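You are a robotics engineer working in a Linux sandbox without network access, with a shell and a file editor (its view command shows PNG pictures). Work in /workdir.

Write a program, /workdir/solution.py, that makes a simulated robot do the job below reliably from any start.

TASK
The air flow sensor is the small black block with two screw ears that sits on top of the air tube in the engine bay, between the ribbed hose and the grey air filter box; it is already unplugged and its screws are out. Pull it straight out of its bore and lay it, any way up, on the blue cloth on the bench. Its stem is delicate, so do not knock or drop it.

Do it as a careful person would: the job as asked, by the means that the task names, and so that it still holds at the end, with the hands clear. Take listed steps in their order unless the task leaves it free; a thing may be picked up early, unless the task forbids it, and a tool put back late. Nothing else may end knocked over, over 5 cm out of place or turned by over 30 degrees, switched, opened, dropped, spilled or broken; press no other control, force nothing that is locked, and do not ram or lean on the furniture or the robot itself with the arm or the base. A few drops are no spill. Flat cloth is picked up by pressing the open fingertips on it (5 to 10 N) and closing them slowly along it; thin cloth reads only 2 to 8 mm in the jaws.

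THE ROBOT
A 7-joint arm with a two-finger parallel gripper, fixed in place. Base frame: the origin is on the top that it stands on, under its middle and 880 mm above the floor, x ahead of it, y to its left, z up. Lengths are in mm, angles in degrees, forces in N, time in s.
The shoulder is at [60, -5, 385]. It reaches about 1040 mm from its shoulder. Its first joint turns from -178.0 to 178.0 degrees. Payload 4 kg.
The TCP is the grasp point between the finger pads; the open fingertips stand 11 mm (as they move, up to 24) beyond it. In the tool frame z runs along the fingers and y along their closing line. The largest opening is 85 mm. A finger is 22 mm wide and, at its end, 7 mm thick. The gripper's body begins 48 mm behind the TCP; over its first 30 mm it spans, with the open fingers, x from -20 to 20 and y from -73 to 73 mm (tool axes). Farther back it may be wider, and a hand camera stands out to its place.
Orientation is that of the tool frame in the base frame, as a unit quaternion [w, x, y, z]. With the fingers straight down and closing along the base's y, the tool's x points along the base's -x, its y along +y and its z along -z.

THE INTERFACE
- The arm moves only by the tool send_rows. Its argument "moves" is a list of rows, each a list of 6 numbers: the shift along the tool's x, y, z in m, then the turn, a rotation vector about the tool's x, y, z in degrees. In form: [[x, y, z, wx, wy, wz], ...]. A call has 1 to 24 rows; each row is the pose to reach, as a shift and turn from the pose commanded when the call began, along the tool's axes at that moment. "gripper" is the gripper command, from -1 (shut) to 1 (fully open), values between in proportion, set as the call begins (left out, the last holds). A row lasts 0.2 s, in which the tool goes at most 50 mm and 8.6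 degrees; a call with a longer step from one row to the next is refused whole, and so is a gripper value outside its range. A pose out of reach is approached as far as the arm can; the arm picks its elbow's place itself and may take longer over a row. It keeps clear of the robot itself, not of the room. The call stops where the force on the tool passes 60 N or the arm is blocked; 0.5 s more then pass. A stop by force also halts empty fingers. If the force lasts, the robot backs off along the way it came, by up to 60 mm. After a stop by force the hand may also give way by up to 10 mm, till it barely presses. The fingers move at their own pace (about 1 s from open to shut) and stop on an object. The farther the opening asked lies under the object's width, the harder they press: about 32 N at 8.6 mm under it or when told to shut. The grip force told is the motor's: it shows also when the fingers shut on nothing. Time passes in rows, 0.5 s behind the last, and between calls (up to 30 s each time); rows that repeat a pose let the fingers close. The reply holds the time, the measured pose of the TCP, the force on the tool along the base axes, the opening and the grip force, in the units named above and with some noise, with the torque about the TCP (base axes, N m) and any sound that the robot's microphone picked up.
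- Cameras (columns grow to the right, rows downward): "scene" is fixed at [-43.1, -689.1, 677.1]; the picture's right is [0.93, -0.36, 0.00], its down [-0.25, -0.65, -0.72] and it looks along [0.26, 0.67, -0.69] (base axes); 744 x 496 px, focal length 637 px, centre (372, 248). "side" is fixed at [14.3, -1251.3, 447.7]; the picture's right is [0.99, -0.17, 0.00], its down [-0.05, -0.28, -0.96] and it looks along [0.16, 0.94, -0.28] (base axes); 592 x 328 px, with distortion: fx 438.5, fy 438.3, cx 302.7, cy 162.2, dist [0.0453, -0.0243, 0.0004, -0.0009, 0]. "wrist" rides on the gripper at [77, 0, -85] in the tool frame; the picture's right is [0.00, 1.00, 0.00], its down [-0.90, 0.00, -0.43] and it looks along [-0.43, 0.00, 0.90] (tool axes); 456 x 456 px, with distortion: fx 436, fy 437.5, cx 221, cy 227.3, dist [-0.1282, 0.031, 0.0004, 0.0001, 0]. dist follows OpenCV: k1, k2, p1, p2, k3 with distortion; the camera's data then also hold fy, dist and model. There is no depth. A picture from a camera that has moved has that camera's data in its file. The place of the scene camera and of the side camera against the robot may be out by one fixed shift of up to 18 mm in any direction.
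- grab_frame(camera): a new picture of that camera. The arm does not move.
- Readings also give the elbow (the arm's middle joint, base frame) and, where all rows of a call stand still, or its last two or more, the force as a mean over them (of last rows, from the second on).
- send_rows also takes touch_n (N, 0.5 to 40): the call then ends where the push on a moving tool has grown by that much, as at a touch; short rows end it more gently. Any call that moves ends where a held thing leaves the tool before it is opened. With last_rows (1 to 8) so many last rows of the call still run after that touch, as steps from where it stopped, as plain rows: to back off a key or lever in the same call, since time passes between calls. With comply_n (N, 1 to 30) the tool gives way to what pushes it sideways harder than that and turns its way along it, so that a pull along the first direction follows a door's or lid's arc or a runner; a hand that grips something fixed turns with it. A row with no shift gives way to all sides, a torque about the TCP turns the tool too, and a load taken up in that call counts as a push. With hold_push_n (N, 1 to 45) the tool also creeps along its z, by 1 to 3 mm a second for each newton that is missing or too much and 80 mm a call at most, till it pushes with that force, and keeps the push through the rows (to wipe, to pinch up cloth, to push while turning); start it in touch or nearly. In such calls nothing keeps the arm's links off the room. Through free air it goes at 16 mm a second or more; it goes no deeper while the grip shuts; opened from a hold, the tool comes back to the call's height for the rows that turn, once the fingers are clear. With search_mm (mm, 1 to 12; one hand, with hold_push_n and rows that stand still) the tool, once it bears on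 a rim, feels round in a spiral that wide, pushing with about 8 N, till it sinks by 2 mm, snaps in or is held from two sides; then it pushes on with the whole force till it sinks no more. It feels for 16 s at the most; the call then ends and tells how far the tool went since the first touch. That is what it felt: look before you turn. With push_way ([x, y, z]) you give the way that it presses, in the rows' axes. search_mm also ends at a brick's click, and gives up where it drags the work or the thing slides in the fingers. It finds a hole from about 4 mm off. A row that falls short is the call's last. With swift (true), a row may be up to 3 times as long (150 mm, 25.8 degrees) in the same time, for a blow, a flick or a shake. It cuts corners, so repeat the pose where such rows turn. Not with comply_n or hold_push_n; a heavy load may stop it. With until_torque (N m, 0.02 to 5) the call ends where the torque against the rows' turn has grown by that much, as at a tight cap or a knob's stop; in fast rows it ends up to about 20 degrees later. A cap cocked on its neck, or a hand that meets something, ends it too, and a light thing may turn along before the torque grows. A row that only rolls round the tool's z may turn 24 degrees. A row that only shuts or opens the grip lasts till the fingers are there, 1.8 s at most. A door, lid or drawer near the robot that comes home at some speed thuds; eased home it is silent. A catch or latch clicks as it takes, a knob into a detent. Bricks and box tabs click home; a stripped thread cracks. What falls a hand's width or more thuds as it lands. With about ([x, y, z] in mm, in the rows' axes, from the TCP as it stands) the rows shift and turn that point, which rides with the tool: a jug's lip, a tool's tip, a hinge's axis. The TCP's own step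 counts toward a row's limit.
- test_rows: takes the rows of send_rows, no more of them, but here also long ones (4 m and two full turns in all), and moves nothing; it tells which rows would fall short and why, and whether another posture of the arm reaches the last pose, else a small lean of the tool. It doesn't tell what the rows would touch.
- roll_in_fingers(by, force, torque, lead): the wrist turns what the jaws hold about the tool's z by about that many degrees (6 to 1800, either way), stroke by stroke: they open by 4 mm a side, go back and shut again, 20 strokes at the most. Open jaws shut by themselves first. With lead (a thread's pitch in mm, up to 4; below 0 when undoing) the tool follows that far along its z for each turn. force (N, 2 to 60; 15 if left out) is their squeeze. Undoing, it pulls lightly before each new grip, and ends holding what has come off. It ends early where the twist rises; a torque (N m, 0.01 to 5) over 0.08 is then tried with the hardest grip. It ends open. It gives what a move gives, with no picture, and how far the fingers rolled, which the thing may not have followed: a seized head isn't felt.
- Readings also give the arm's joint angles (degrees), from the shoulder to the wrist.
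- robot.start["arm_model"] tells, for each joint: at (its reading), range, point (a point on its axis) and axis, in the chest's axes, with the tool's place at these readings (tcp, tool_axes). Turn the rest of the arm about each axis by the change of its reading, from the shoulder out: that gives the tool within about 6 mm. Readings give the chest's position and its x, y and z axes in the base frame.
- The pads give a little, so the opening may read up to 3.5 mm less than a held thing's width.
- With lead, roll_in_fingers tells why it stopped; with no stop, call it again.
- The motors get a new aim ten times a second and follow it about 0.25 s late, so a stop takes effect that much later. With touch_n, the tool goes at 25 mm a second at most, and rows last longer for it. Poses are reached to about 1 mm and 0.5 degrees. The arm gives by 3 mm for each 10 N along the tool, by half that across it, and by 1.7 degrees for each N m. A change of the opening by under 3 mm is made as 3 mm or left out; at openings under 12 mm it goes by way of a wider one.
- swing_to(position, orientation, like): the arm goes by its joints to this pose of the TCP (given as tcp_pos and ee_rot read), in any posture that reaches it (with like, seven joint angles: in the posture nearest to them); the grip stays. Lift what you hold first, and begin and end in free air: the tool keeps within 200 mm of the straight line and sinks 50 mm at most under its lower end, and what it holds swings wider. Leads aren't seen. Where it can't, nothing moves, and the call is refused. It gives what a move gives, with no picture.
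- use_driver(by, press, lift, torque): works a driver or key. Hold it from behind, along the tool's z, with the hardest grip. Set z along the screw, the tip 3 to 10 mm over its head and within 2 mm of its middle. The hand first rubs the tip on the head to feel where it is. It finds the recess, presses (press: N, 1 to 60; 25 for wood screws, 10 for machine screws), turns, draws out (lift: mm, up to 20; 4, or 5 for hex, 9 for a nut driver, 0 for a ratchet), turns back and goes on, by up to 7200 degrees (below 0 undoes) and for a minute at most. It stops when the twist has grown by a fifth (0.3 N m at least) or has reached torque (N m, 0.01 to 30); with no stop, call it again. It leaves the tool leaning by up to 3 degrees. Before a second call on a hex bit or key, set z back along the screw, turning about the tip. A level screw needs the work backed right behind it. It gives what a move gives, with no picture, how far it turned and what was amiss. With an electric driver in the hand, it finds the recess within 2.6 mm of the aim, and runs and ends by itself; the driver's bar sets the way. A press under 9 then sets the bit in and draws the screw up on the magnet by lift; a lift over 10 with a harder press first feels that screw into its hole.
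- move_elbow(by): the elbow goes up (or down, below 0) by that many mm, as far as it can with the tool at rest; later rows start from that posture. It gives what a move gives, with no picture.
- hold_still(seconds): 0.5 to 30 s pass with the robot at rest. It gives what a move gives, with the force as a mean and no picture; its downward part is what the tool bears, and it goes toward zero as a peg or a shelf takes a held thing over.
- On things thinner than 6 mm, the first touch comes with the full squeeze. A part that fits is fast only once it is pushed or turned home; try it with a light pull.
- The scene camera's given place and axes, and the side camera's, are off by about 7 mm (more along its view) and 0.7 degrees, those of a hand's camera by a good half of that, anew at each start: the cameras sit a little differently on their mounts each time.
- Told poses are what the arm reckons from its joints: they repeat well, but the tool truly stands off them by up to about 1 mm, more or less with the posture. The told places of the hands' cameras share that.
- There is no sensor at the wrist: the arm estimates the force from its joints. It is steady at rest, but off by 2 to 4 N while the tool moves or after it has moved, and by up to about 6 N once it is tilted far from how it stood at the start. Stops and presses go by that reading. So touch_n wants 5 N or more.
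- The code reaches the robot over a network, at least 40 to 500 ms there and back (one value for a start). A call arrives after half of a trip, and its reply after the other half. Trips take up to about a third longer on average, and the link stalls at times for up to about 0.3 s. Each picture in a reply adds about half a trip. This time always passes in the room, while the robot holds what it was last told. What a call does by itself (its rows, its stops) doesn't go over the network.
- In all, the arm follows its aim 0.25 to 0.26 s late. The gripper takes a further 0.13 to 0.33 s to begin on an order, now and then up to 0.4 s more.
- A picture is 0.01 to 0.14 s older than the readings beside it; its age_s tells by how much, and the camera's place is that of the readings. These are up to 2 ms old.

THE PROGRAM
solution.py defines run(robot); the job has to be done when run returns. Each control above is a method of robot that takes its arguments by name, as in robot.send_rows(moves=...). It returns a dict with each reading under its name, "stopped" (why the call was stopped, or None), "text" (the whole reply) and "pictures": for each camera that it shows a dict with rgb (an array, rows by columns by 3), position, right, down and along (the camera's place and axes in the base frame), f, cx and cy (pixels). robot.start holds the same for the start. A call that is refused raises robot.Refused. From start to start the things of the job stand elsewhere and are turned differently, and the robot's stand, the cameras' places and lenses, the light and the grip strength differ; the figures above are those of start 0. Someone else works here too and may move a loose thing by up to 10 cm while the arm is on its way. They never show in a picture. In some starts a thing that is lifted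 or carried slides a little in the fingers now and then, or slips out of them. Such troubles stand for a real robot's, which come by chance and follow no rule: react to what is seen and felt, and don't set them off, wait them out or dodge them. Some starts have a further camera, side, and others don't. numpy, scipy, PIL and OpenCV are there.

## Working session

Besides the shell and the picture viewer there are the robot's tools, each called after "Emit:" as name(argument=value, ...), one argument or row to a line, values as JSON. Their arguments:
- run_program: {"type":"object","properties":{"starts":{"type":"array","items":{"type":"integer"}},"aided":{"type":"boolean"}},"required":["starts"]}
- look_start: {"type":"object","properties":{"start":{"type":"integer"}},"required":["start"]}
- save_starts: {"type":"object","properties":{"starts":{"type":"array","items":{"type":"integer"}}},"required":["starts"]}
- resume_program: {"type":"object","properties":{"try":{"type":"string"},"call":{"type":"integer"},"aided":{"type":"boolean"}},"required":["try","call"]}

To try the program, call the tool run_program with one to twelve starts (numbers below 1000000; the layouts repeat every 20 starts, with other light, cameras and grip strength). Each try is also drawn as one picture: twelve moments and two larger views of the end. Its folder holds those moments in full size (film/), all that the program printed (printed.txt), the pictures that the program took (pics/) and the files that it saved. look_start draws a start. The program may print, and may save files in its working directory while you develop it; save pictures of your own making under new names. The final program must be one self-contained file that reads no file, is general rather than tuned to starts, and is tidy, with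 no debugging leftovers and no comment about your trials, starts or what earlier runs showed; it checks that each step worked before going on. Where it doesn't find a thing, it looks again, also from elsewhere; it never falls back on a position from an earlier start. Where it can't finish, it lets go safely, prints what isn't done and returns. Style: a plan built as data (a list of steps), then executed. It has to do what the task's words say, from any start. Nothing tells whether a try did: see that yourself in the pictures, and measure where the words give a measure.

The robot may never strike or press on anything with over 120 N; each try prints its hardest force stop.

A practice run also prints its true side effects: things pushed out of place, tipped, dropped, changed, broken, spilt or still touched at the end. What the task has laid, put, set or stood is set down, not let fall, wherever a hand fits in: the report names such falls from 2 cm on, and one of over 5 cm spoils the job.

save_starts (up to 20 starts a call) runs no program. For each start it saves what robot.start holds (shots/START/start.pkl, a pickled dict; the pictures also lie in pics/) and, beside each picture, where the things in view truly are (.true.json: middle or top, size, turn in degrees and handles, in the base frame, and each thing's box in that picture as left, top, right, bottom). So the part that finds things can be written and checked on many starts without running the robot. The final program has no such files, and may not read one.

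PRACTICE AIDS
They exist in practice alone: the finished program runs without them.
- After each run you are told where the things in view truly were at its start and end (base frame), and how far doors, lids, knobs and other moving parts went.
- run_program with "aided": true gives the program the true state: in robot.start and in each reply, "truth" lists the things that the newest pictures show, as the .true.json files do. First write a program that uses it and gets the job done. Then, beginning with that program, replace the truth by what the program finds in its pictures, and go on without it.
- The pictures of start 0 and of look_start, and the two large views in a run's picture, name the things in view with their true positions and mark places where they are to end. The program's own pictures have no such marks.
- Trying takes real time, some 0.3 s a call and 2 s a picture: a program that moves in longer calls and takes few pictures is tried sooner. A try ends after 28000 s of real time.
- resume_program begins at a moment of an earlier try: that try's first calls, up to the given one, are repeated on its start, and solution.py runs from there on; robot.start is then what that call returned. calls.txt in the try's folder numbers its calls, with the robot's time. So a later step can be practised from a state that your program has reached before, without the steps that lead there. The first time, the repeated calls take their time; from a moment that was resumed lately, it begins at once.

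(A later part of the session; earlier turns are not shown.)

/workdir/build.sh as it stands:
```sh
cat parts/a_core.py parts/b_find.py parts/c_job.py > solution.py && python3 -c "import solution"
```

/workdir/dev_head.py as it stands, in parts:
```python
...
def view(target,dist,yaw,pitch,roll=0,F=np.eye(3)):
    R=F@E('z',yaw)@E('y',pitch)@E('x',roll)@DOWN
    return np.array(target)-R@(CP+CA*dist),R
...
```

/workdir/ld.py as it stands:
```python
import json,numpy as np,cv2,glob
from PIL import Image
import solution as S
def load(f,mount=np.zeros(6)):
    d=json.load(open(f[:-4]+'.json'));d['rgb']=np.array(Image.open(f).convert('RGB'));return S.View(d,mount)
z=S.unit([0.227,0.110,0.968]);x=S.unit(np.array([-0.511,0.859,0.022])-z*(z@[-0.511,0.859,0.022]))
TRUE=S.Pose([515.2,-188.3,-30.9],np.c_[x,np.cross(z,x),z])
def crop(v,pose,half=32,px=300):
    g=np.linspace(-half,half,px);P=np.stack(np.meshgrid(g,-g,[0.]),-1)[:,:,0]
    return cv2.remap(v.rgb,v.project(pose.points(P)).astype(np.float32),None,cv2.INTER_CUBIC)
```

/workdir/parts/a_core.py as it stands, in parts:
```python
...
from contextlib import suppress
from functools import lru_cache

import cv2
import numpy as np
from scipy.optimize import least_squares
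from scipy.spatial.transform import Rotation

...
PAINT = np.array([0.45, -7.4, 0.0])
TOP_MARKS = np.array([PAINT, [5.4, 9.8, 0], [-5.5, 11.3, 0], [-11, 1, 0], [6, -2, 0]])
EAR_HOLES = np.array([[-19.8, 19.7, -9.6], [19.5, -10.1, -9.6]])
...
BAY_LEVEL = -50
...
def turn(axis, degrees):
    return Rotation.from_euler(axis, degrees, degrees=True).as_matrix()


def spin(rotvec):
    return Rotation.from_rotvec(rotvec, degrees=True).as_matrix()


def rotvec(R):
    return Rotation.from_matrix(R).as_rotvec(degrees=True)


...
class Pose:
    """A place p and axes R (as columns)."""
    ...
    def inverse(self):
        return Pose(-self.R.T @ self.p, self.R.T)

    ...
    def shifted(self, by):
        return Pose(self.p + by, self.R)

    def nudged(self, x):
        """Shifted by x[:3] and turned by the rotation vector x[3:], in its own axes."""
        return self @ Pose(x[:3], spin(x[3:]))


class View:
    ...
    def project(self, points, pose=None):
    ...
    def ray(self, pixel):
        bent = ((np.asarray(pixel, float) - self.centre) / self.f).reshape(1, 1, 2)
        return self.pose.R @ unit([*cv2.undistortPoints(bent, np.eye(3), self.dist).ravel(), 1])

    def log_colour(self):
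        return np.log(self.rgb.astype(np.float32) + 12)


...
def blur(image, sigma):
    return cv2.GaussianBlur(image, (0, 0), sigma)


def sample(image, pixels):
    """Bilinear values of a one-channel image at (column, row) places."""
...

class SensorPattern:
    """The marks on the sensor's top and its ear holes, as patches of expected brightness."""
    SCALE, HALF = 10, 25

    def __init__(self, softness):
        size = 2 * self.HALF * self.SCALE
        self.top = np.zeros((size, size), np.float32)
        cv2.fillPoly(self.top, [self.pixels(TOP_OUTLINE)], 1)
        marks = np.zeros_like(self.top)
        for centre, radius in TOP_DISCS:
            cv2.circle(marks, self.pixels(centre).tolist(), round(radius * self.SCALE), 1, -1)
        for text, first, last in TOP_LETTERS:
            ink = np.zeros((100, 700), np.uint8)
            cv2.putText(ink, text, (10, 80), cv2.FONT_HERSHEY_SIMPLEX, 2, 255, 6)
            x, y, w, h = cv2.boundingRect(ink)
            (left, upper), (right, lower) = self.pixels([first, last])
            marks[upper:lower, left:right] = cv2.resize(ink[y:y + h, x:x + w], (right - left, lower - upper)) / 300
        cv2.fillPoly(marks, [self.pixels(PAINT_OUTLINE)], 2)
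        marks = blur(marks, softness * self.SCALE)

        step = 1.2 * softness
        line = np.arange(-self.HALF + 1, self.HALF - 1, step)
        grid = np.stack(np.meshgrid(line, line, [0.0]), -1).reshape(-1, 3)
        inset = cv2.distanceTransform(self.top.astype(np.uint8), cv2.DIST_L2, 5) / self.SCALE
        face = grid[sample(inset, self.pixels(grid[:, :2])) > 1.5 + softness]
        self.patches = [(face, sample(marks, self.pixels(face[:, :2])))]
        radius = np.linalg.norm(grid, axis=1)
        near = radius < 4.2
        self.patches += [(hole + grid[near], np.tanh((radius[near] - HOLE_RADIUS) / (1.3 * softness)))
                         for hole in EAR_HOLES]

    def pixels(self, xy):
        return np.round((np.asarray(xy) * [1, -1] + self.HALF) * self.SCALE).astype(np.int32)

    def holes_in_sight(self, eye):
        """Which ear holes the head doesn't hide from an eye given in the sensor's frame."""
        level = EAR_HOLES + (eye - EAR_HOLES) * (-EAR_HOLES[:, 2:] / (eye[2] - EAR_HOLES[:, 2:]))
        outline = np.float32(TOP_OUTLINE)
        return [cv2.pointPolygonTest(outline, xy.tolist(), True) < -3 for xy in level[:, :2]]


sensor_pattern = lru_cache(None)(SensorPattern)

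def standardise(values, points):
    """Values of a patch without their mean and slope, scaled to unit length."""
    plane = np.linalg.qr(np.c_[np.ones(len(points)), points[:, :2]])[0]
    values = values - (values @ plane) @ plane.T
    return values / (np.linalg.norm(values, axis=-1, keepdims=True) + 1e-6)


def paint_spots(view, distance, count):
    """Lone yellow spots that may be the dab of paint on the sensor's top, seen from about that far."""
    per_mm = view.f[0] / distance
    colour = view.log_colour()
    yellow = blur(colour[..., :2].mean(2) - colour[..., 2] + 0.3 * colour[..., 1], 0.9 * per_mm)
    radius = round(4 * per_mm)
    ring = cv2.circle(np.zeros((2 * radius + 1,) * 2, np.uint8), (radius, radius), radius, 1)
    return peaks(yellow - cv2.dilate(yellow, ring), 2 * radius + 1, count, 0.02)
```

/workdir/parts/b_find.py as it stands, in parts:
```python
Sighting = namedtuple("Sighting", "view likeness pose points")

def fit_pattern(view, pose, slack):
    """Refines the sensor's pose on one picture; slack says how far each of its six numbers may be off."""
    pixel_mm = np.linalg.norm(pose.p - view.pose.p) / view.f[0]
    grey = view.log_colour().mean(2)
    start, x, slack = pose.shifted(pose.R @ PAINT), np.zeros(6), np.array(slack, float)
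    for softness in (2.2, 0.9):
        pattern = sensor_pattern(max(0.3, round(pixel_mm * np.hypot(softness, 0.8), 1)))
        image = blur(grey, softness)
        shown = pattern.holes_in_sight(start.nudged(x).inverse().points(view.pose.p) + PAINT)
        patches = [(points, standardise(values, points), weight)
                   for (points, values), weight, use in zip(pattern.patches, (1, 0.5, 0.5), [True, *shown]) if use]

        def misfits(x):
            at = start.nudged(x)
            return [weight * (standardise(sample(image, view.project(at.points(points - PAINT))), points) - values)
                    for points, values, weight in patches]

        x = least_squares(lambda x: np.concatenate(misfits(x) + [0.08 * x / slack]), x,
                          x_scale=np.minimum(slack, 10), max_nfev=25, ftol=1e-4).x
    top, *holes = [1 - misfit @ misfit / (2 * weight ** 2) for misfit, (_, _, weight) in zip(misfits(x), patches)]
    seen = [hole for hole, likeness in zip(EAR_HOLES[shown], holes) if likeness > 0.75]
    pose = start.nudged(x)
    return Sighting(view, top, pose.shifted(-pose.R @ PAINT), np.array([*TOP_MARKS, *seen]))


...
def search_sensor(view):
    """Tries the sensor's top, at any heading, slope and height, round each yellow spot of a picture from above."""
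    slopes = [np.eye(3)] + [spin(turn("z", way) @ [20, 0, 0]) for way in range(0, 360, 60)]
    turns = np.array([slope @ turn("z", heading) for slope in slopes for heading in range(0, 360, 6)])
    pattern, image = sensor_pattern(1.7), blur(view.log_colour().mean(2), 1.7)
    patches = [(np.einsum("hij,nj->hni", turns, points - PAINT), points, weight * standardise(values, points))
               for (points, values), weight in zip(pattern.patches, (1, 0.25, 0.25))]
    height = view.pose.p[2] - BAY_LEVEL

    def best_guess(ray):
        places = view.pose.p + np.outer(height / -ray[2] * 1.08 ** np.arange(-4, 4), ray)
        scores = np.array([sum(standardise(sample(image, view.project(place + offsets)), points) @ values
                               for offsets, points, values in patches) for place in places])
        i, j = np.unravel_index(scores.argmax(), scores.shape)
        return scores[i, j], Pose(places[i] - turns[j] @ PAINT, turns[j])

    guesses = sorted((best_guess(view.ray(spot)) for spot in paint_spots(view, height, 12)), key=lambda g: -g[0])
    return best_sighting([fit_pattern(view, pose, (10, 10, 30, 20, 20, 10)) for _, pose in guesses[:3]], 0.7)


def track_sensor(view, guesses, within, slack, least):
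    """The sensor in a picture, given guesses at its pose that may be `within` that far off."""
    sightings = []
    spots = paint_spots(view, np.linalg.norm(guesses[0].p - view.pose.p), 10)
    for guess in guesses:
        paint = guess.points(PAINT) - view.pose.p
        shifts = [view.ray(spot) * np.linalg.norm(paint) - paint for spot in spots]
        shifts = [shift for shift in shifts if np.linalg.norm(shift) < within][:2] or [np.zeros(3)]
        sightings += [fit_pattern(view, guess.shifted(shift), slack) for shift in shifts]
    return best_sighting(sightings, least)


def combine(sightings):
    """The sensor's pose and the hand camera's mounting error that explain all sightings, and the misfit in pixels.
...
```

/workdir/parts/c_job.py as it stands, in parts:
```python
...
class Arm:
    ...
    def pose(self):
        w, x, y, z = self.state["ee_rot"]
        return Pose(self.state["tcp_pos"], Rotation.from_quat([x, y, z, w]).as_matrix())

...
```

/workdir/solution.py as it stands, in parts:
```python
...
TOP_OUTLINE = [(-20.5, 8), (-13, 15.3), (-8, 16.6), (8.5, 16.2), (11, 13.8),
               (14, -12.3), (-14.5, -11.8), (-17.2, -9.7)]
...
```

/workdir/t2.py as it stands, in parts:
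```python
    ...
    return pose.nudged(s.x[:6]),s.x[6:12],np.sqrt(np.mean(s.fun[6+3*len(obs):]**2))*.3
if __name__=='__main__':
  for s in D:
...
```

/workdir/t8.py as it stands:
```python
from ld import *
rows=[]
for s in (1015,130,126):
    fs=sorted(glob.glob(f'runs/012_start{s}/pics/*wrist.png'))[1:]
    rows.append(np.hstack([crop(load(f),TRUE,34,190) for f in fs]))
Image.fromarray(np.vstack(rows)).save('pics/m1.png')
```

View /workdir/pics/m1.png

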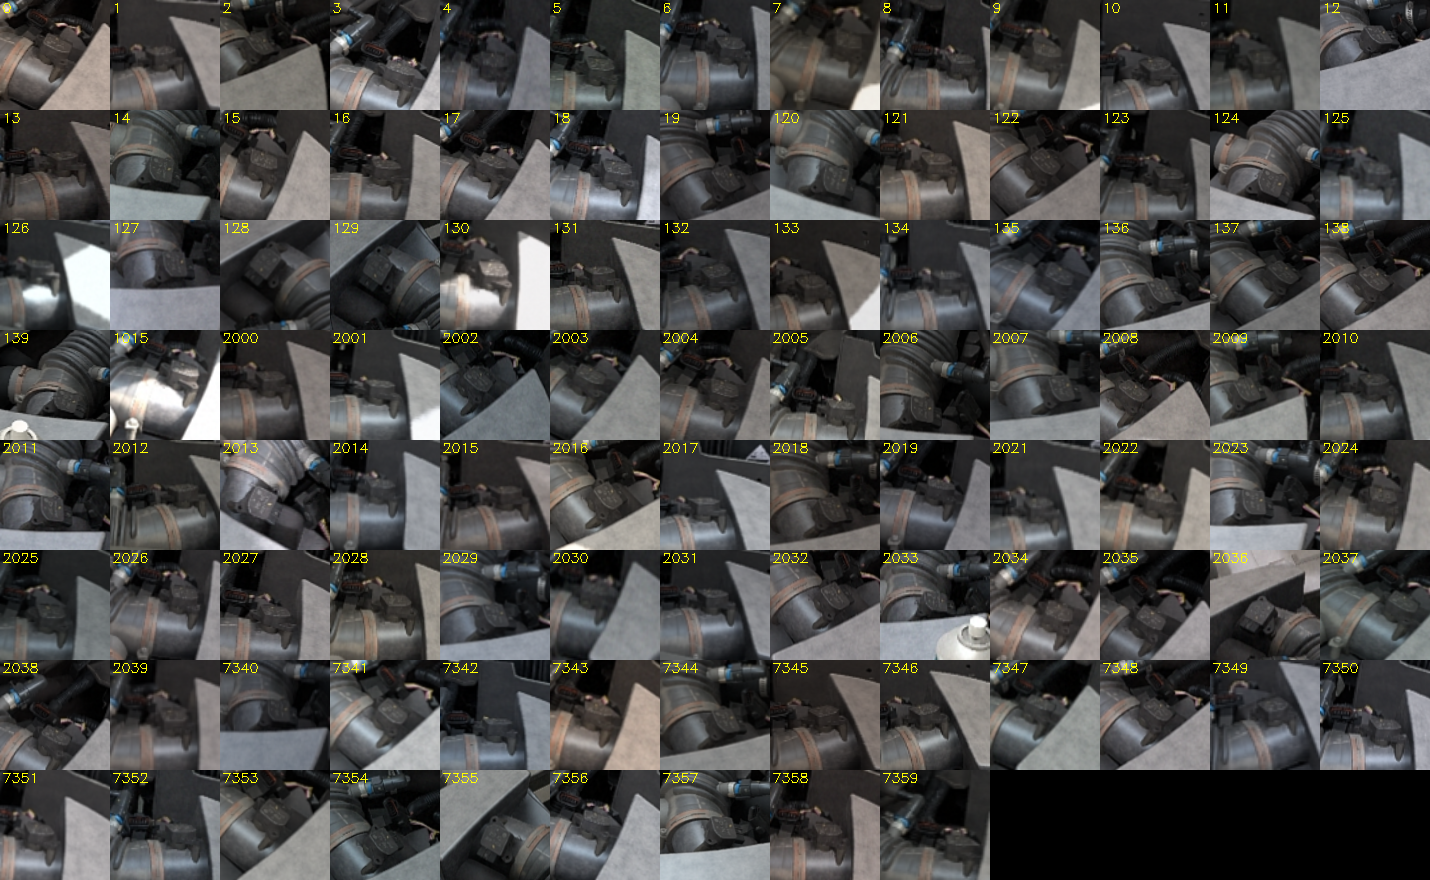

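```bash
cd /workdir && sed -i 's/012_/014_/' t8.py && python3 t8.py
```

```text
(no output)
```

View /workdir/pics/m1.png

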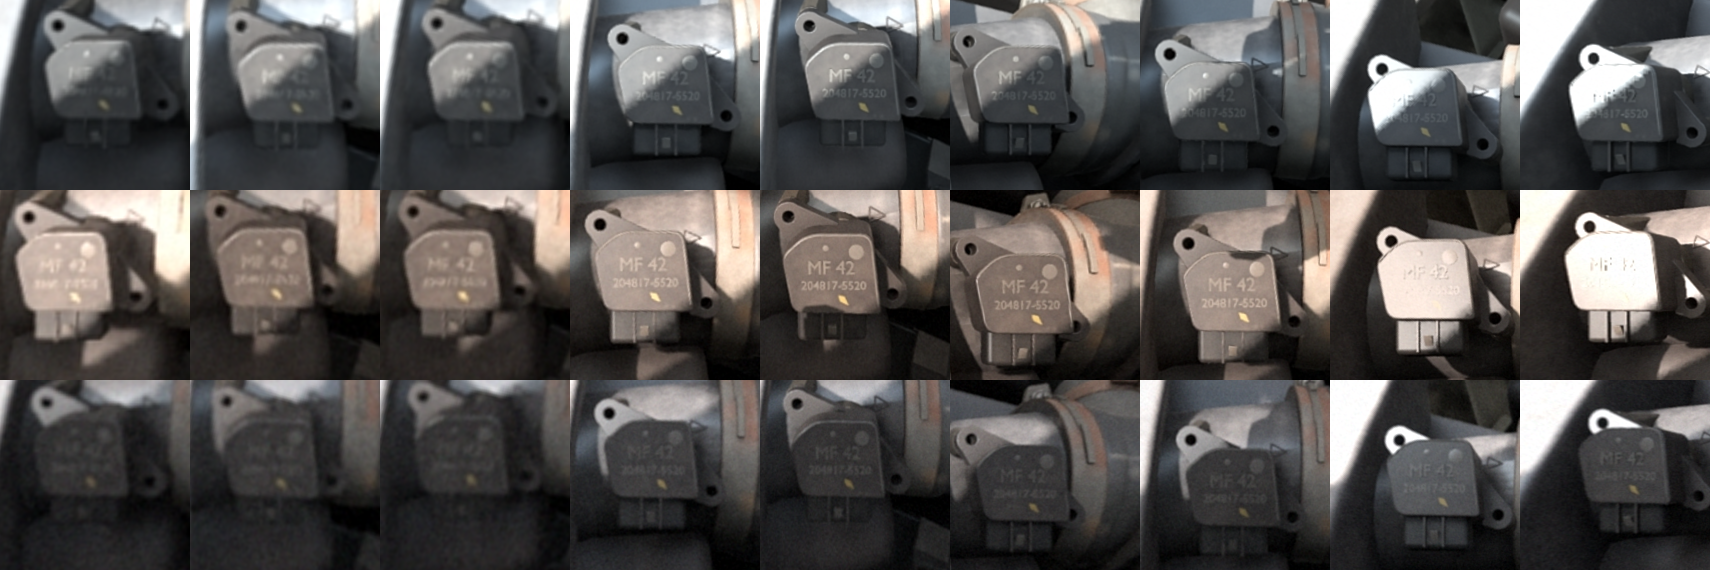

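```bash
cd /workdir && python3 - <<'E'
s=open('parts/b_find.py').read()
s=s.replace('''def fit_pattern(view, pose, slack):''','''def pattern_images(view, pixel_mm, softness):
    """The picture for each patch of the pattern. For the top only small bright marks are kept, not a shadow's edge."""
    grey = view.log_colour().mean(2)
    import os
    MODE=os.environ.get("MODE","none");SZ=float(os.environ.get("SZ",8));CL=float(os.environ.get("CL",9))
    size = 2 * round(SZ/2 / pixel_mm) + 1
    disc = cv2.getStructuringElement(cv2.MORPH_ELLIPSE, (size, size))
    if MODE=="none": marks=grey
    if MODE=="hat": marks = CL*np.tanh((grey - cv2.morphologyEx(blur(grey, 0.8), cv2.MORPH_OPEN, disc))/CL)
    if MODE=="med":
        g8=np.clip((blur(grey,0.8)-2.4)*79,0,255).astype(np.uint8)
        marks=CL*np.tanh((grey-(cv2.medianBlur(g8,size).astype(np.float32)/79+2.4))/CL)
    return blur(marks, softness), *[blur(grey, softness)] * len(EAR_HOLES)


def fit_pattern(view, pose, slack):''')
s=s.replace('''    grey = view.log_colour().mean(2)
    start, x, slack''','''    start, x, slack''')
s=s.replace('''        image = blur(grey, softness)
''','''        images = pattern_images(view, pixel_mm, softness)
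''')
s=s.replace('''        patches = [(points, standardise(values, points), weight)
                   for (points, values), weight, use in zip(pattern.patches, (1, 0.5, 0.5), [True, *shown]) if use]
''','''        patches = [(image, points, standardise(values, points), weight) for image, (points, values), weight, use
                   in zip(images, pattern.patches, (1, 0.5, 0.5), [True, *shown]) if use]
''')
s=s.replace("for points, values, weight in patches]","for image, points, values, weight in patches]")
s=s.replace("for misfit, (_, _, weight) in zip","for misfit, (*_, weight) in zip")
s=s.replace('''    pattern, image = sensor_pattern(1.7), blur(view.log_colour().mean(2), 1.7)
    patches = [(np.einsum("hij,nj->hni", turns, points - PAINT), points, weight * standardise(values, points))
               for (points, values), weight in zip(pattern.patches, (1, 0.25, 0.25))]
    height = view.pose.p[2] - BAY_LEVEL
''','''    height = view.pose.p[2] - BAY_LEVEL
    images = pattern_images(view, height / view.f[0], 1.7)
    patches = [(image, np.einsum("hij,nj->hni", turns, points - PAINT), points, weight * standardise(values, points))
               for image, (points, values), weight in zip(images, sensor_pattern(1.7).patches, (1, 0.25, 0.25))]
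''')
s=s.replace("for offsets, points, values in patches)","for image, offsets, points, values in patches)")
open('parts/b_find.py','w').write(s)
E
sh build.sh; nproc
cat > t10.py <<'E'
import os;os.environ['OMP_NUM_THREADS']=os.environ['OPENBLAS_NUM_THREADS']='1'
from ld import *
cv2.setNumThreads(1)
from multiprocessing import Pool
def job(run):
    out=[];close=[]
    for f in sorted(glob.glob(run+'/pics/*wrist.png'))[1:]:
        v=load(f);d=np.linalg.norm(v.pose.p-TRUE.p);px=v.project(TRUE.p)
        if not(30<px.min() and px.max()<420) or d>520 or v.pose.p[0]<200: continue
        s=S.track_sensor(v,[TRUE],15,(5,5,15,10,10,6),-1);out.append(s.likeness)
        if d<260 and s.likeness>0.5: close.append(s)
    if len(close)<3: return run,out,None
    p,m,mis=S.combine(close);e=TRUE.inverse()@p
    return run,out,np.r_[e.p,S.rotvec(e.R),mis]
R=Pool().map(job,sorted(glob.glob('runs/014*')+glob.glob('runs/01[01]*')))
ok=[r for r in R if '014_' not in r[0] and '1015' not in r[0]]
L=np.concatenate([r[1] for r in ok]);E=np.array([r[2] for r in ok])
np.set_printoptions(precision=2,suppress=True,linewidth=200)
print('plain min/5%/med',L.min().round(2),np.percentile(L,[5,50]),'mean',E.mean(0),'sd',E.std(0))
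for r in R:
    if r not in ok: print('  ',r[0][-5:],np.array(r[1]),r[2])
E
for m in "none 8 9" "hat 8 9" "hat 8 0.3" "med 9 0.3" "med 12 0.3"; do set -- $m; echo $m; MODE=$1 SZ=$2 CL=$3 python3 t10.py; done
```

```text
2
none 8 9
plain min/5%/med 0.75 [0.79 0.85] mean [-0.04 -0.13  0.21  0.04  0.02 -0.19  0.16] sd [0.84 0.83 0.27 0.1  0.12 0.21 0.01]
   t1015 [0.26 0.24 0.31 0.28 0.29] None
   t1015 [0.24 0.3  0.31 0.23 0.18 0.22 0.22 0.23 0.25] None
   rt126 [0.84 0.89 0.86 0.88 0.86 0.86 0.83 0.8  0.84] [ 0.34 -0.69 -0.59 -0.35  0.29 -0.36  0.18]
   rt130 [0.33 0.86 0.86 0.86 0.81 0.83 0.67 0.35 0.31] [-0.84 -1.   -0.33  1.15 -0.32  0.83  0.36]
hat 8 9
plain min/5%/med 0.72 [0.81 0.89] mean [-0.09 -0.13  0.01 -0.04 -0.28 -0.11  0.18] sd [0.83 0.83 0.41 0.1  0.28 0.2  0.05]
   t1015 [0.42 0.41 0.54 0.57 0.6 ] None
   t1015 [0.56 0.65 0.62 0.77 0.72 0.84 0.67 0.51 0.57] [ 0.02  0.57 -5.66 -2.06 -4.63  0.42  2.1 ]
   rt126 [0.87 0.93 0.93 0.9  0.89 0.87 0.89 0.82 0.86] [ 0.37 -0.69 -0.26 -0.39  0.28 -0.3   0.14]
   rt130 [0.21 0.9  0.92 0.91 0.89 0.89 0.88 0.25 0.1 ] [-0.87 -0.84 -0.48 -0.35  0.26  0.71  0.18]
hat 8 0.3
plain min/5%/med 0.64 [0.76 0.83] mean [-0.1  -0.14 -0.02 -0.05 -0.21 -0.15  0.18] sd [0.83 0.83 0.45 0.11 0.3  0.21 0.06]
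   t1015 [0.39 0.37 0.52 0.54 0.58] None
   t1015 [0.52 0.61 0.59 0.72 0.67 0.79 0.62 0.52 0.52] [-0.03  0.46 -5.32 -0.74 -5.93  0.02  2.22]
   rt126 [0.83 0.9  0.9  0.84 0.82 0.8  0.83 0.8  0.78] [ 0.37 -0.7  -0.3  -0.42  0.42 -0.39  0.14]
   rt130 [0.23 0.86 0.88 0.88 0.82 0.83 0.84 0.24 0.15] [-0.85 -0.84 -0.49 -0.38  0.37  0.64  0.19]
med 9 0.3
plain min/5%/med 0.71 [0.74 0.79] mean [-0.07 -0.12  0.12  0.04 -0.13 -0.24  0.18] sd [0.83 0.83 0.27 0.11 0.13 0.21 0.02]
   t1015 [0.57 0.49 0.54 0.65 0.6 ] None
   t1015 [0.61 0.71 0.63 0.68 0.63 0.66 0.63 0.43 0.41] [-0.68 -1.23 -0.73 -0.15  0.54  0.58  0.27]
   rt126 [0.76 0.81 0.82 0.79 0.79 0.78 0.78 0.75 0.78] [ 0.37 -0.64 -0.55 -0.3   0.24 -0.51  0.16]
   rt130 [0.28 0.76 0.76 0.81 0.76 0.8  0.7  0.14 0.09] [-0.84 -0.88 -0.44 -0.03  0.19  0.56  0.23]
med 12 0.3
plain min/5%/med 0.65 [0.68 0.78] mean [-0.11 -0.05 -0.14 -0.06 -0.32 -0.24  0.21] sd [0.83 0.83 0.29 0.1  0.13 0.21 0.02]
   t1015 [0.51 0.45 0.51 0.54 0.55] None
   t1015 [0.55 0.61 0.58 0.63 0.56 0.61 0.57 0.41 0.39] [-0.69 -1.25 -0.84 -0.27  0.67  0.65  0.3 ]
   rt126 [0.77 0.81 0.81 0.79 0.78 0.78 0.78 0.72 0.73] [ 0.3  -0.59 -0.82 -0.41 -0.01 -0.53  0.19]
   rt130 [0.29 0.73 0.75 0.78 0.71 0.8  0.68 0.11 0.08] [-0.87 -0.88 -0.43  0.02  0.06  0.59  0.24]
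```

```bash
cd /workdir && python3 - <<'E'
s=open('parts/a_core.py').read()
a=s.index("class SensorPattern:")
s=s[:a]+'''class Patch:
    """Points on the sensor and the brightness expected there.
    With `widest`, only bright marks up to that wide count, so that a shadow's edge doesn't."""

    def __init__(self, points, expected, widest=None):
        self.points, self.plane = points, np.linalg.qr(np.c_[np.ones(len(points)), points[:, :2]])[0]
        near = cdist(points, points) <= (widest or 0) / 2
        nearest = np.argsort(~near, axis=1)[:, :near.sum(1).max()]
        own = np.arange(len(points))[:, None]
        self.neighbours = widest and np.where(near[own, nearest], nearest, own).T
        self.expected = self.standardise(expected)

    def standardise(self, values):
        """Brightness (one row a point) without its background, mean and slope, scaled to unit length."""
        if self.neighbours is not None:
            values = values - values[self.neighbours].min(0)[self.neighbours].max(0)
        values = values - self.plane @ (self.plane.T @ values)
        return values / (np.linalg.norm(values, axis=0) + 1e-6)


'''+s[a:]
s=s.replace("from scipy.spatial.transform","from scipy.spatial.distance import cdist\nfrom scipy.spatial.transform")
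s=s.replace("self.patches = [(face, sample(marks, self.pixels(face[:, :2])))]","import os\n        self.patches = [Patch(face, sample(marks, self.pixels(face[:, :2])), float(os.environ.get('SZ',7)))]")
s=s.replace("self.patches += [(hole + grid","self.patches += [Patch(hole + grid").replace("\n                         for hole in EAR_HOLES]","\n                         for hole in EAR_HOLES]")
a=s.index("def standardise(values, points)");b=s.index("def paint_spots")
s=s[:a]+s[b:]
open('parts/a_core.py','w').write(s)

s=open('parts/b_find.py').read()
a=s.index("def pattern_images");b=s.index("def track_sensor")
s=s[:a]+'''def fit_pattern(view, pose, slack):
    """Refines the sensor's pose on one picture; slack says how far each of its six numbers may be off."""
    pixel_mm = np.linalg.norm(pose.p - view.pose.p) / view.f[0]
    grey = view.log_colour().mean(2)
    start, x, slack = pose.shifted(pose.R @ PAINT), np.zeros(6), np.array(slack, float)
    for softness in (2.2, 0.9):
        pattern = sensor_pattern(max(0.3, round(pixel_mm * np.hypot(softness, 0.8), 1)))
        image = blur(grey, softness)
        shown = pattern.holes_in_sight(start.nudged(x).inverse().points(view.pose.p) + PAINT)
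        patches = list(compress(pattern.patches, [True, *shown]))

        def misfits(x):
            at = start.nudged(x)
            return [patch.standardise(sample(image, view.project(at.points(patch.points - PAINT)))) - patch.expected
                    for patch in patches]

        def cost(x):
            top, *holes = misfits(x)
            return np.concatenate([top, *(hole / 2 for hole in holes), 0.08 * x / slack])

        x = least_squares(cost, x, x_scale=np.minimum(slack, 10), max_nfev=25, ftol=1e-4).x
    top, *holes = [1 - misfit @ misfit / 2 for misfit in misfits(x)]
    seen = [hole for hole, likeness in zip(EAR_HOLES[shown], holes) if likeness > 0.75]
    pose = start.nudged(x)
    return Sighting(view, top, pose.shifted(-pose.R @ PAINT), np.array([*TOP_MARKS, *seen]))


def best_sighting(sightings, least):
    return max((s for s in sightings if s.likeness > least), key=lambda s: s.likeness, default=None)


def search_sensor(view, least=0.7):
    """Tries the sensor's top, at any heading, slope and height, round each yellow spot of a picture from above."""
    slopes = [np.eye(3)] + [spin(turn("z", way) @ [20, 0, 0]) for way in range(0, 360, 60)]
    turns = np.array([slope @ turn("z", heading) for slope in slopes for heading in range(0, 360, 6)])
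    patches, image = sensor_pattern(1.7).patches, blur(view.log_colour().mean(2), 1.7)
    turned = [np.einsum("hij,nj->nhi", turns, patch.points - PAINT) for patch in patches]
    height = view.pose.p[2] - BAY_LEVEL

    def scores_at(paint):
        top, *holes = [patch.expected @ patch.standardise(sample(image, view.project(paint + offsets)))
                       for patch, offsets in zip(patches, turned)]
        return top + sum(holes) / 4

    def best_guess(ray):
        places = view.pose.p + np.outer(height / -ray[2] * 1.08 ** np.arange(-4, 4), ray)
        scores = np.array([scores_at(paint) for paint in places])
        i, j = np.unravel_index(scores.argmax(), scores.shape)
        return scores[i, j], Pose(places[i] - turns[j] @ PAINT, turns[j])

    guesses = sorted((best_guess(view.ray(spot)) for spot in paint_spots(view, height, 12)), key=lambda g: -g[0])
    return best_sighting([fit_pattern(view, pose, (10, 10, 30, 20, 20, 10)) for _, pose in guesses[:3]], least)


'''+s[b:]
open('parts/b_find.py','w').write(s)
s=open('parts/a_core.py').read()
s=s.replace("from functools import lru_cache\n","from functools import lru_cache\nfrom itertools import compress\n")
open('parts/a_core.py','w').write(s)
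E
sh build.sh; for m in 5 7 9; do echo $m; SZ=$m python3 t10.py; done
```

```text
5
plain min/5%/med 0.76 [0.83 0.88] mean [-0.06 -0.16  0.13  0.14 -0.23 -0.09  0.15] sd [0.85 0.82 0.28 0.13 0.17 0.23 0.01]
   t1015 [0.6  0.6  0.38 0.65 0.48] None
   t1015 [0.64 0.71 0.71 0.84 0.83 0.83 0.82 0.77 0.76] [-0.95 -0.85 -1.57 -0.7  -1.28  0.38  0.56]
   rt126 [0.88 0.88 0.91 0.89 0.88 0.86 0.87 0.81 0.88] [ 0.39 -0.65 -0.43 -0.39  0.13 -0.05  0.19]
   rt130 [-0.08  0.91  0.93  0.88  0.87  0.87  0.87  0.23 -0.01] [-0.9  -0.82 -0.28 -0.1  -0.1   0.64  0.16]
7
plain min/5%/med 0.84 [0.85 0.9 ] mean [-0.05 -0.13  0.17 -0.07 -0.2  -0.05  0.14] sd [0.85 0.83 0.24 0.12 0.11 0.22 0.02]
   t1015 [0.62 0.55 0.59 0.63 0.65] None
   t1015 [0.62 0.66 0.64 0.72 0.74 0.76 0.71 0.49 0.59] [-0.87 -0.89 -0.7   0.26 -1.08  0.63  0.32]
   rt126 [0.87 0.92 0.93 0.9  0.89 0.87 0.89 0.83 0.89] [ 0.37 -0.7  -0.37 -0.39  0.07 -0.09  0.16]
   rt130 [-0.07  0.89  0.92  0.9   0.89  0.89  0.89  0.32  0.09] [-0.86 -0.79 -0.21 -0.45  0.35  0.62  0.16]
9
plain min/5%/med 0.82 [0.85 0.89] mean [-0.05 -0.14  0.16 -0.11 -0.17 -0.02  0.14] sd [0.85 0.83 0.25 0.11 0.11 0.22 0.02]
   t1015 [0.66 0.54 0.73 0.6  0.7 ] None
   t1015 [0.66 0.53 0.64 0.81 0.81 0.82 0.79 0.59 0.62] [-0.94 -0.83 -0.72 -0.66 -0.04  0.46  0.28]
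   rt126 [0.87 0.91 0.93 0.9  0.89 0.87 0.89 0.83 0.87] [ 0.35 -0.68 -0.4  -0.43  0.14 -0.14  0.18]
   rt130 [-0.11  0.9   0.92  0.9   0.89  0.89  0.89  0.27  0.06] [-0.86 -0.79 -0.31 -0.49  0.39  0.65  0.16]
```

```bash
cd /workdir && cat > t11.py <<'E'
import os;os.environ['OMP_NUM_THREADS']=os.environ['OPENBLAS_NUM_THREADS']='1'
from ld import *
import time,pickle
cv2.setNumThreads(1)
from multiprocessing import Pool
def job(f):
    v=load(f)
    if v.pose.p[2]<300 or v.pose.R[2,2]>-0.8: return []
    got=[];old=S.best_sighting
    S.best_sighting=lambda ss,least:got.extend(ss)
    t=time.time();S.search_sensor(v);t=time.time()-t;S.best_sighting=old
    px=v.project(TRUE.p);inv=25<px.min() and px.max()<430
    res=[(np.linalg.norm(v.project(s.pose.p)-px)<15 and np.linalg.norm(S.rotvec(TRUE.R.T@s.pose.R))<35,round(s.likeness,2),len(s.points)-5,np.linalg.norm(s.pose.p-TRUE.p).round(),np.linalg.norm(S.rotvec(TRUE.R.T@s.pose.R)).round()) for s in got]
    return [(f,inv,t,res)]
fs=sorted(glob.glob('runs/01[014]*/pics/*wrist.png'))
fs=[f for f in fs if '/000_' not in f]+sorted(glob.glob('shots/*/pics/000_wrist.png'))[::3]
R=sum(Pool().map(job,fs),[])
print(len(R),'time',np.mean([r[2] for r in R]))
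F=[x[1:3] for r in R for x in r[3] if not x[0]]
for h in range(3): print('false holes',h,sorted([float(a) for a,b in F if b==h])[::-1][:8])
T=[]
for f,inv,t,res in R:
    tr=[x for x in res if x[0]]
    if tr: T.append(max(tr,key=lambda x:x[1])[1:])
    if inv and (not tr or T[-1][0]<0.78): print(f[5:],[tuple(map(float,x[1:])) for x in tr])
T=np.array(T);print(len(T),np.percentile(T,[10,50,90,100],axis=0).T)
E
for m in 7 9; do echo $m; SZ=$m python3 t11.py; done
```

```text
7
62 time 1.0751964584473641
false holes 0 [0.76, 0.75, 0.68, 0.68, 0.68, 0.67, 0.66, 0.65]
false holes 1 [0.84, 0.76, 0.75, 0.73, 0.69, 0.69, 0.68, 0.68]
false holes 2 [0.81, 0.65, 0.63, 0.61, 0.58, 0.53, 0.47, 0.42]
011_start1015/pics/004_wrist.png []
011_start1015/pics/013_wrist.png []
011_start1015/pics/017_wrist.png []
011_start1015/pics/022_wrist.png []
011_start1015/pics/032_wrist.png [(0.53, 0.0, 75.0, 24.0)]
011_start1019/pics/004_wrist.png [(0.74, 1.0, 28.0, 18.0)]
014_start1015/pics/003_wrist.png [(0.62, 0.0, 43.0, 33.0)]
014_start1015/pics/007_wrist.png [(0.73, 1.0, 21.0, 26.0)]
014_start1015/pics/010_wrist.png [(0.73, 1.0, 9.0, 32.0)]
014_start130/pics/003_wrist.png []
/129/pics/000_wrist.png []
/14/pics/000_wrist.png []
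/5/pics/000_wrist.png []
/7346/pics/000_wrist.png []
/7355/pics/000_wrist.png []
42 [[ 0.731  0.9    0.92   0.93 ]
 [ 1.     2.     2.     2.   ]
 [ 5.    10.5   20.8   75.   ]
 [ 1.     1.    23.4   35.   ]]
9
62 time 1.4388500567405456
false holes 0 [0.74, 0.72, 0.72, 0.72, 0.72, 0.72, 0.7, 0.69]
false holes 1 [0.82, 0.78, 0.76, 0.72, 0.7, 0.7, 0.69, 0.69]
false holes 2 [0.66, 0.61, 0.6, 0.59, 0.58, 0.58, 0.56, 0.54]
011_start1015/pics/004_wrist.png []
011_start1015/pics/013_wrist.png []
011_start1015/pics/017_wrist.png []
011_start1015/pics/022_wrist.png []
011_start1015/pics/032_wrist.png []
014_start1015/pics/003_wrist.png []
014_start1015/pics/007_wrist.png []
014_start1015/pics/010_wrist.png []
014_start130/pics/003_wrist.png []
/129/pics/000_wrist.png []
/14/pics/000_wrist.png []
/5/pics/000_wrist.png []
/7346/pics/000_wrist.png []
/7355/pics/000_wrist.png []
37 [[ 0.86  0.9   0.92  0.93]
 [ 2.    2.    2.    2.  ]
 [ 5.   10.   15.4  19.  ]
 [ 1.    1.    2.    3.  ]]
```

```bash
cd /workdir && cat > t12.py <<'E'
import os;os.environ['OMP_NUM_THREADS']=os.environ['OPENBLAS_NUM_THREADS']='1'
from ld import *
from solution import *
import time,pickle
cv2.setNumThreads(1)
from multiprocessing import Pool
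def edge_field(grey,s1=0.8,s2=1.2):
    dy,dx=np.gradient(blur(grey,s1))
    e=blur(dx*dx+dy*dy,s2)+0.01**2
    return blur(dx*dx-dy*dy,s2)/e,blur(2*dx*dy,s2)/e
C=np.c_[np.array(TOP_OUTLINE,float),np.zeros(8)]
RING=np.concatenate([np.linspace(a,b,int(np.ceil(np.linalg.norm(a-b)/2.5)),endpoint=False) for a,b in zip(C,np.roll(C,-1,0))])
def comps(view):
    slopes = [np.eye(3)] + [spin(turn("z", way) @ [20, 0, 0]) for way in range(0, 360, 60)]
    turns = np.array([slope @ turn("z", heading) for slope in slopes for heading in range(0, 360, 6)])
    grey=view.log_colour().mean(2)
    patches, image = sensor_pattern(1.7).patches, blur(grey, 1.7)
    turned = [np.einsum("hij,nj->nhi", turns, patch.points - PAINT) for patch in patches]
    ring=np.einsum("hij,nj->nhi", turns, RING - PAINT);c,s=edge_field(grey)
    height = view.pose.p[2] - BAY_LEVEL
    out=[];tp=view.project(TRUE.points(PAINT));ang=np.array([np.linalg.norm(rotvec(TRUE.R.T@t)) for t in turns])
    for spot in paint_spots(view,height,12):
        ray=view.ray(spot);places = view.pose.p + np.outer(height / -ray[2] * 1.08 ** np.arange(-4, 4), ray)
        A=[]
        for paint in places:
            r=[patch.expected @ patch.standardise(sample(image, view.project(paint + o))) for patch, o in zip(patches, turned)]
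            px=view.project(paint+ring);d=np.roll(px,-1,0)-px;mid=px+d/2;a=2*np.arctan2(d[...,1],d[...,0])
            r.append(-(np.cos(a)*sample(c,mid)+np.sin(a)*sample(s,mid)).mean(0));A.append(np.array(r).T)
        out.append((np.linalg.norm(spot-tp)<12,np.array(A,np.float32),np.linalg.norm(places-TRUE.p,axis=1),ang))
    return out
def job(f):
    v=load(f)
    if v.pose.p[2]<300 or v.pose.R[2,2]>-0.8: return []
    px=v.project(TRUE.p)
    return [(f,25<px.min() and px.max()<430,comps(v))]
if __name__=='__main__':
    fs=sorted(glob.glob('runs/01[014]*/pics/*wrist.png'))
    fs=[f for f in fs if '/000_' not in f]+sorted(glob.glob('shots/*/pics/000_wrist.png'))
    pickle.dump(sum(Pool().map(job,fs),[]),open(f'/tmp/c{os.environ["SZ"]}.pkl','wb'))
E
cat > t13.py <<'E'
import pickle,sys,numpy as np
np.set_printoptions(precision=2,suppress=True,linewidth=200)
for sz in sys.argv[1:]:
  R=pickle.load(open(f'/tmp/c{sz}.pkl','rb'))
  for w in ([1,.25,.25,0],[1,.25,.25,1],[1,.5,.5,1],[1,.4,.4,2]):
    w=np.array(w)/sum(w);F=[];T=[];sun=[]
    for f,inv,out in R:
        t=None
        for true,A,dist,ang in out:
            sc=A@w;i,j=np.unravel_index(sc.argmax(),sc.shape)
            if true and ang[j]<35: t=(sc[i,j],dist[i],ang[j],*A[i,j])
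            else: F.append(sc[i,j])
        if '1015/pics/0' in f and 'runs' in f and inv: sun.append(t[0] if t else 0)
        elif t: T.append(t)
    T=np.array(T)
    print(sz,w,'false',np.sort(F)[::-1][[0,1,3,10]],'true',len(T),np.percentile(T[:,0],[0,10,50]),'err',T[:,1:3].max(0),'parts',np.median(T[:,3:],0),'sun',np.array(sun))
E
for m in 7 9; do SZ=$m python3 t12.py; done; python3 t13.py 7 9
```

```text
7 [0.67 0.17 0.17 0.  ] false [0.77 0.75 0.66 0.65] true 62 [0.52 0.61 0.77] err [92.39 30.17] parts [0.73 0.88 0.86 0.8 ] sun [0.64 0.   0.   0.63 0.66 0.64 0.64 0.67]
7 [0.4 0.1 0.1 0.4] false [0.51 0.5  0.49 0.47] true 67 [0.46 0.59 0.78] err [97.83 18.95] parts [0.71 0.87 0.85 0.8 ] sun [0.49 0.45 0.5  0.56 0.56 0.51 0.62 0.64]
7 [0.33 0.17 0.17 0.33] false [0.54 0.54 0.54 0.51] true 67 [0.48 0.6  0.78] err [69.9  19.88] parts [0.67 0.91 0.9  0.8 ] sun [0.55 0.53 0.52 0.58 0.57 0.56 0.61 0.65]
7 [0.26 0.11 0.11 0.53] false [0.57 0.54 0.49 0.46] true 67 [0.46 0.62 0.79] err [69.9  18.95] parts [0.69 0.9  0.89 0.8 ] sun [0.56 0.54 0.53 0.6  0.58 0.58 0.62 0.63]
9 [0.67 0.17 0.17 0.  ] false [0.78 0.71 0.71 0.69] true 60 [0.59 0.69 0.81] err [112.11  31.83] parts [0.78 0.93 0.93 0.8 ] sun [0.   0.   0.   0.58 0.   0.   0.59 0.64]
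9 [0.4 0.1 0.1 0.4] false [0.57 0.57 0.55 0.52] true 68 [0.46 0.62 0.8 ] err [171.82  20.87] parts [0.76 0.93 0.9  0.8 ] sun [0.6  0.57 0.58 0.64 0.61 0.58 0.67 0.64]
9 [0.33 0.17 0.17 0.33] false [0.61 0.6  0.59 0.55] true 66 [0.51 0.63 0.82] err [171.82  20.87] parts [0.76 0.93 0.91 0.8 ] sun [0.66 0.64 0.62 0.7  0.65 0.64 0.68 0.69]
9 [0.26 0.11 0.11 0.53] false [0.62 0.58 0.54 0.51] true 68 [0.45 0.62 0.81] err [171.82  20.87] parts [0.76 0.93 0.9  0.8 ] sun [0.64 0.62 0.62 0.69 0.66 0.64 0.69 0.69]
```

```bash
cd /workdir && sed -i 's/self.pixels(PAINT_OUTLINE)\], 2)/self.pixels(PAINT_OUTLINE)], float(os.environ.get("PV",2)))/; s/^import cv2/import cv2,os/; /^        import os$/d' parts/a_core.py && sh build.sh && for p in 1 0.5; do PV=$p SZ=9 python3 t12.py; echo PV $p; python3 t13.py 9; done
cat > t8.py <<'E'
from ld import *
import solution as S
ims=[]
for f in sorted(glob.glob('runs/014_start130/pics/*wrist.png'))[4:8]:
    v=load(f);s=S.track_sensor(v,[TRUE],15,(5,5,15,10,10,6),-1)
    c=v.project(s.pose.p);k=4
    im=cv2.resize(cv2.getRectSubPix(v.rgb,(160,160),tuple(c.tolist())),None,fx=2.5,fy=2.5,interpolation=cv2.INTER_CUBIC)
    im=(255*(im/255)**0.7).astype(np.uint8)
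    a=np.radians(np.arange(-100,101,25))
    L=[np.c_[S.TOP_OUTLINE,np.zeros(8)],np.array([[-11.5,-14,-4],[-11.5,-23,-4],[11,-23,-4],[11,-14,-4]])]
    for h,d in zip(S.EAR_HOLES,np.radians([143,-37])): L.append(h+5.3*np.c_[np.cos(a+d),np.sin(a+d),0*a])
    for l in L:
        for p in (v.project(s.pose.points(l))-c)*2.5+199.5: cv2.circle(im,p.round().astype(int).tolist(),2,(255,0,0),-1)
    ims.append(im)
Image.fromarray(np.hstack(ims)).save('pics/m1.png')
E
SZ=9 python3 t8.py
```

```text
PV 1
9 [0.67 0.17 0.17 0.  ] false [0.67 0.66 0.65 0.64] true 60 [0.42 0.62 0.79] err [93.71 31.83] parts [0.75 0.93 0.91 0.8 ] sun [0.   0.   0.   0.52 0.54 0.   0.58 0.61]
9 [0.4 0.1 0.1 0.4] false [0.54 0.5  0.5  0.46] true 68 [0.35 0.6  0.79] err [171.82  20.87] parts [0.75 0.91 0.88 0.8 ] sun [0.35 0.52 0.52 0.59 0.55 0.53 0.66 0.61]
9 [0.33 0.17 0.17 0.33] false [0.56 0.54 0.53 0.5 ] true 66 [0.41 0.62 0.81] err [171.82  16.15] parts [0.74 0.93 0.9  0.8 ] sun [0.39 0.59 0.57 0.66 0.6  0.6  0.65 0.64]
9 [0.26 0.11 0.11 0.53] false [0.56 0.56 0.49 0.47] true 68 [0.38 0.61 0.8 ] err [171.82  20.87] parts [0.74 0.93 0.9  0.8 ] sun [0.36 0.59 0.58 0.66 0.63 0.61 0.69 0.66]
PV 0.5
9 [0.67 0.17 0.17 0.  ] false [0.66 0.65 0.64 0.62] true 60 [0.35 0.61 0.75] err [57.85 20.87] parts [0.69 0.93 0.91 0.8 ] sun [0.   0.   0.   0.51 0.52 0.   0.54 0.56]
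9 [0.4 0.1 0.1 0.4] false [0.51 0.5  0.47 0.45] true 68 [0.27 0.55 0.76] err [171.82  20.87] parts [0.68 0.9  0.88 0.8 ] sun [0.33 0.48 0.49 0.56 0.51 0.49 0.64 0.58]
9 [0.33 0.17 0.17 0.33] false [0.54 0.52 0.5  0.49] true 67 [0.35 0.58 0.78] err [171.82  16.15] parts [0.66 0.93 0.9  0.8 ] sun [0.38 0.56 0.54 0.62 0.57 0.57 0.63 0.61]
9 [0.26 0.11 0.11 0.53] false [0.54 0.53 0.48 0.45] true 68 [0.33 0.59 0.78] err [171.82  20.87] parts [0.66 0.93 0.9  0.8 ] sun [0.35 0.56 0.55 0.64 0.6  0.59 0.67 0.63]
```

View /workdir/pics/m1.png

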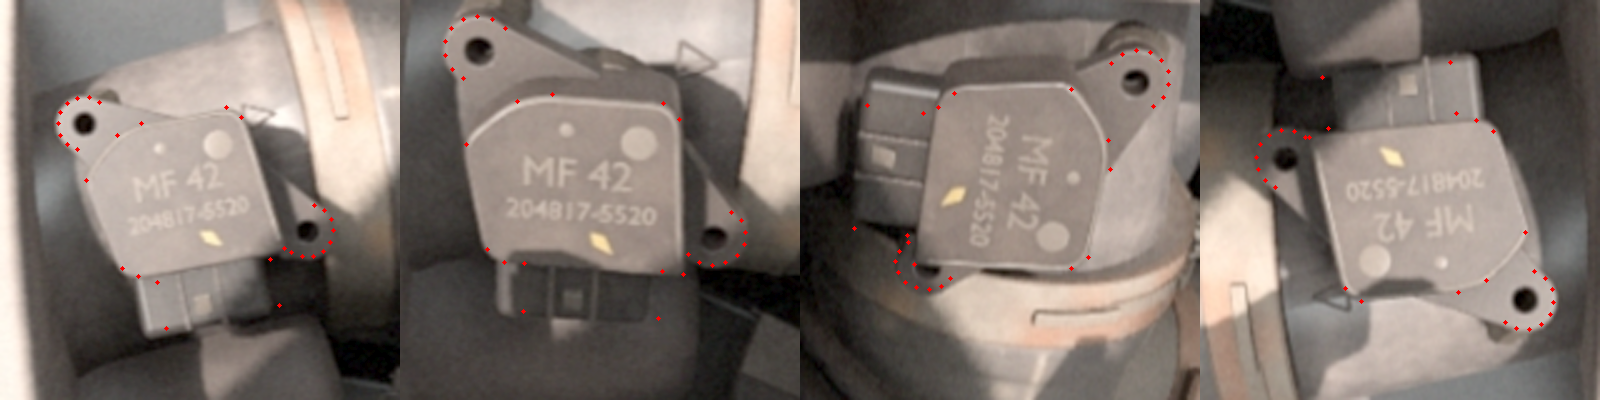

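```bash
cd /workdir && python3 - <<'E'
s=open('t12.py').read()
s=s.replace("def comps(view):","""def seg(L):
    return np.concatenate([np.stack([np.linspace(a,b,n,endpoint=False),np.linspace(a,b,n,endpoint=False)+(b-a)/n],1) for a,b in zip(L,L[1:]) for n in [int(np.ceil(np.linalg.norm(a-b)/2.5))]])
LINES=[np.r_[C,C[:1]]]
a=np.radians(np.arange(-75,76,25))
X=os.environ['X']
if 'e' in X:
    for h,d in zip(EAR_HOLES,np.radians([140,-37])): LINES.append(h+5.3*np.c_[np.cos(a+d),np.sin(a+d),0*a])
if 't' in X:
    LINES[1]=np.r_[[[-4,18,-9.6]],LINES[1]];LINES[2]=np.r_[LINES[2],[[15,4,-9.6]]]
if 's' in X: LINES.append(np.array([[-14,-14,-3],[-14,-23,-3],[8,-23,-3],[8,-14,-3.]]))
SEG=np.concatenate([seg(l) for l in LINES])
def comps(view):""")
s=s.replace('ring=np.einsum("hij,nj->nhi", turns, RING - PAINT)','ring=np.einsum("hij,nkj->knhi", turns, SEG - PAINT)')
s=s.replace("px=view.project(paint+ring);d=np.roll(px,-1,0)-px;","px,p2=view.project(paint+ring);d=p2-px;")
open('t12.py','w').write(s)
E
sed -i 's/for w in (\[1,.25,.25,0\],/for w in (/' t13.py
for x in et ets; do X=$x SZ=9 python3 t12.py; echo X $x; python3 t13.py 9; done
```

```text
X et
9 [0.4 0.1 0.1 0.4] false [0.56 0.53 0.52 0.5 ] true 66 [0.41 0.6  0.78] err [61.44 15.46] parts [0.76 0.93 0.91 0.72] sun [0.61 0.59 0.59 0.64 0.59 0.59 0.62 0.63]
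9 [0.33 0.17 0.17 0.33] false [0.58 0.57 0.56 0.54] true 65 [0.47 0.61 0.81] err [69.9  15.46] parts [0.76 0.93 0.92 0.73] sun [0.67 0.65 0.63 0.69 0.63 0.66 0.66 0.68]
9 [0.26 0.11 0.11 0.53] false [0.57 0.54 0.5  0.48] true 66 [0.48 0.59 0.78] err [28.56 15.46] parts [0.76 0.93 0.92 0.73] sun [0.66 0.65 0.63 0.68 0.64 0.66 0.66 0.68]
X ets
9 [0.4 0.1 0.1 0.4] false [0.56 0.53 0.51 0.49] true 66 [0.39 0.55 0.75] err [61.44 15.46] parts [0.76 0.93 0.91 0.65] sun [0.6  0.58 0.58 0.59 0.55 0.56 0.58 0.59]
9 [0.33 0.17 0.17 0.33] false [0.58 0.56 0.55 0.52] true 65 [0.44 0.57 0.77] err [112.11  15.46] parts [0.76 0.93 0.91 0.65] sun [0.66 0.64 0.63 0.66 0.6  0.63 0.62 0.65]
9 [0.26 0.11 0.11 0.53] false [0.57 0.53 0.49 0.46] true 66 [0.37 0.52 0.74] err [61.44 15.46] parts [0.76 0.93 0.91 0.65] sun [0.64 0.64 0.62 0.63 0.59 0.62 0.6  0.63]
```

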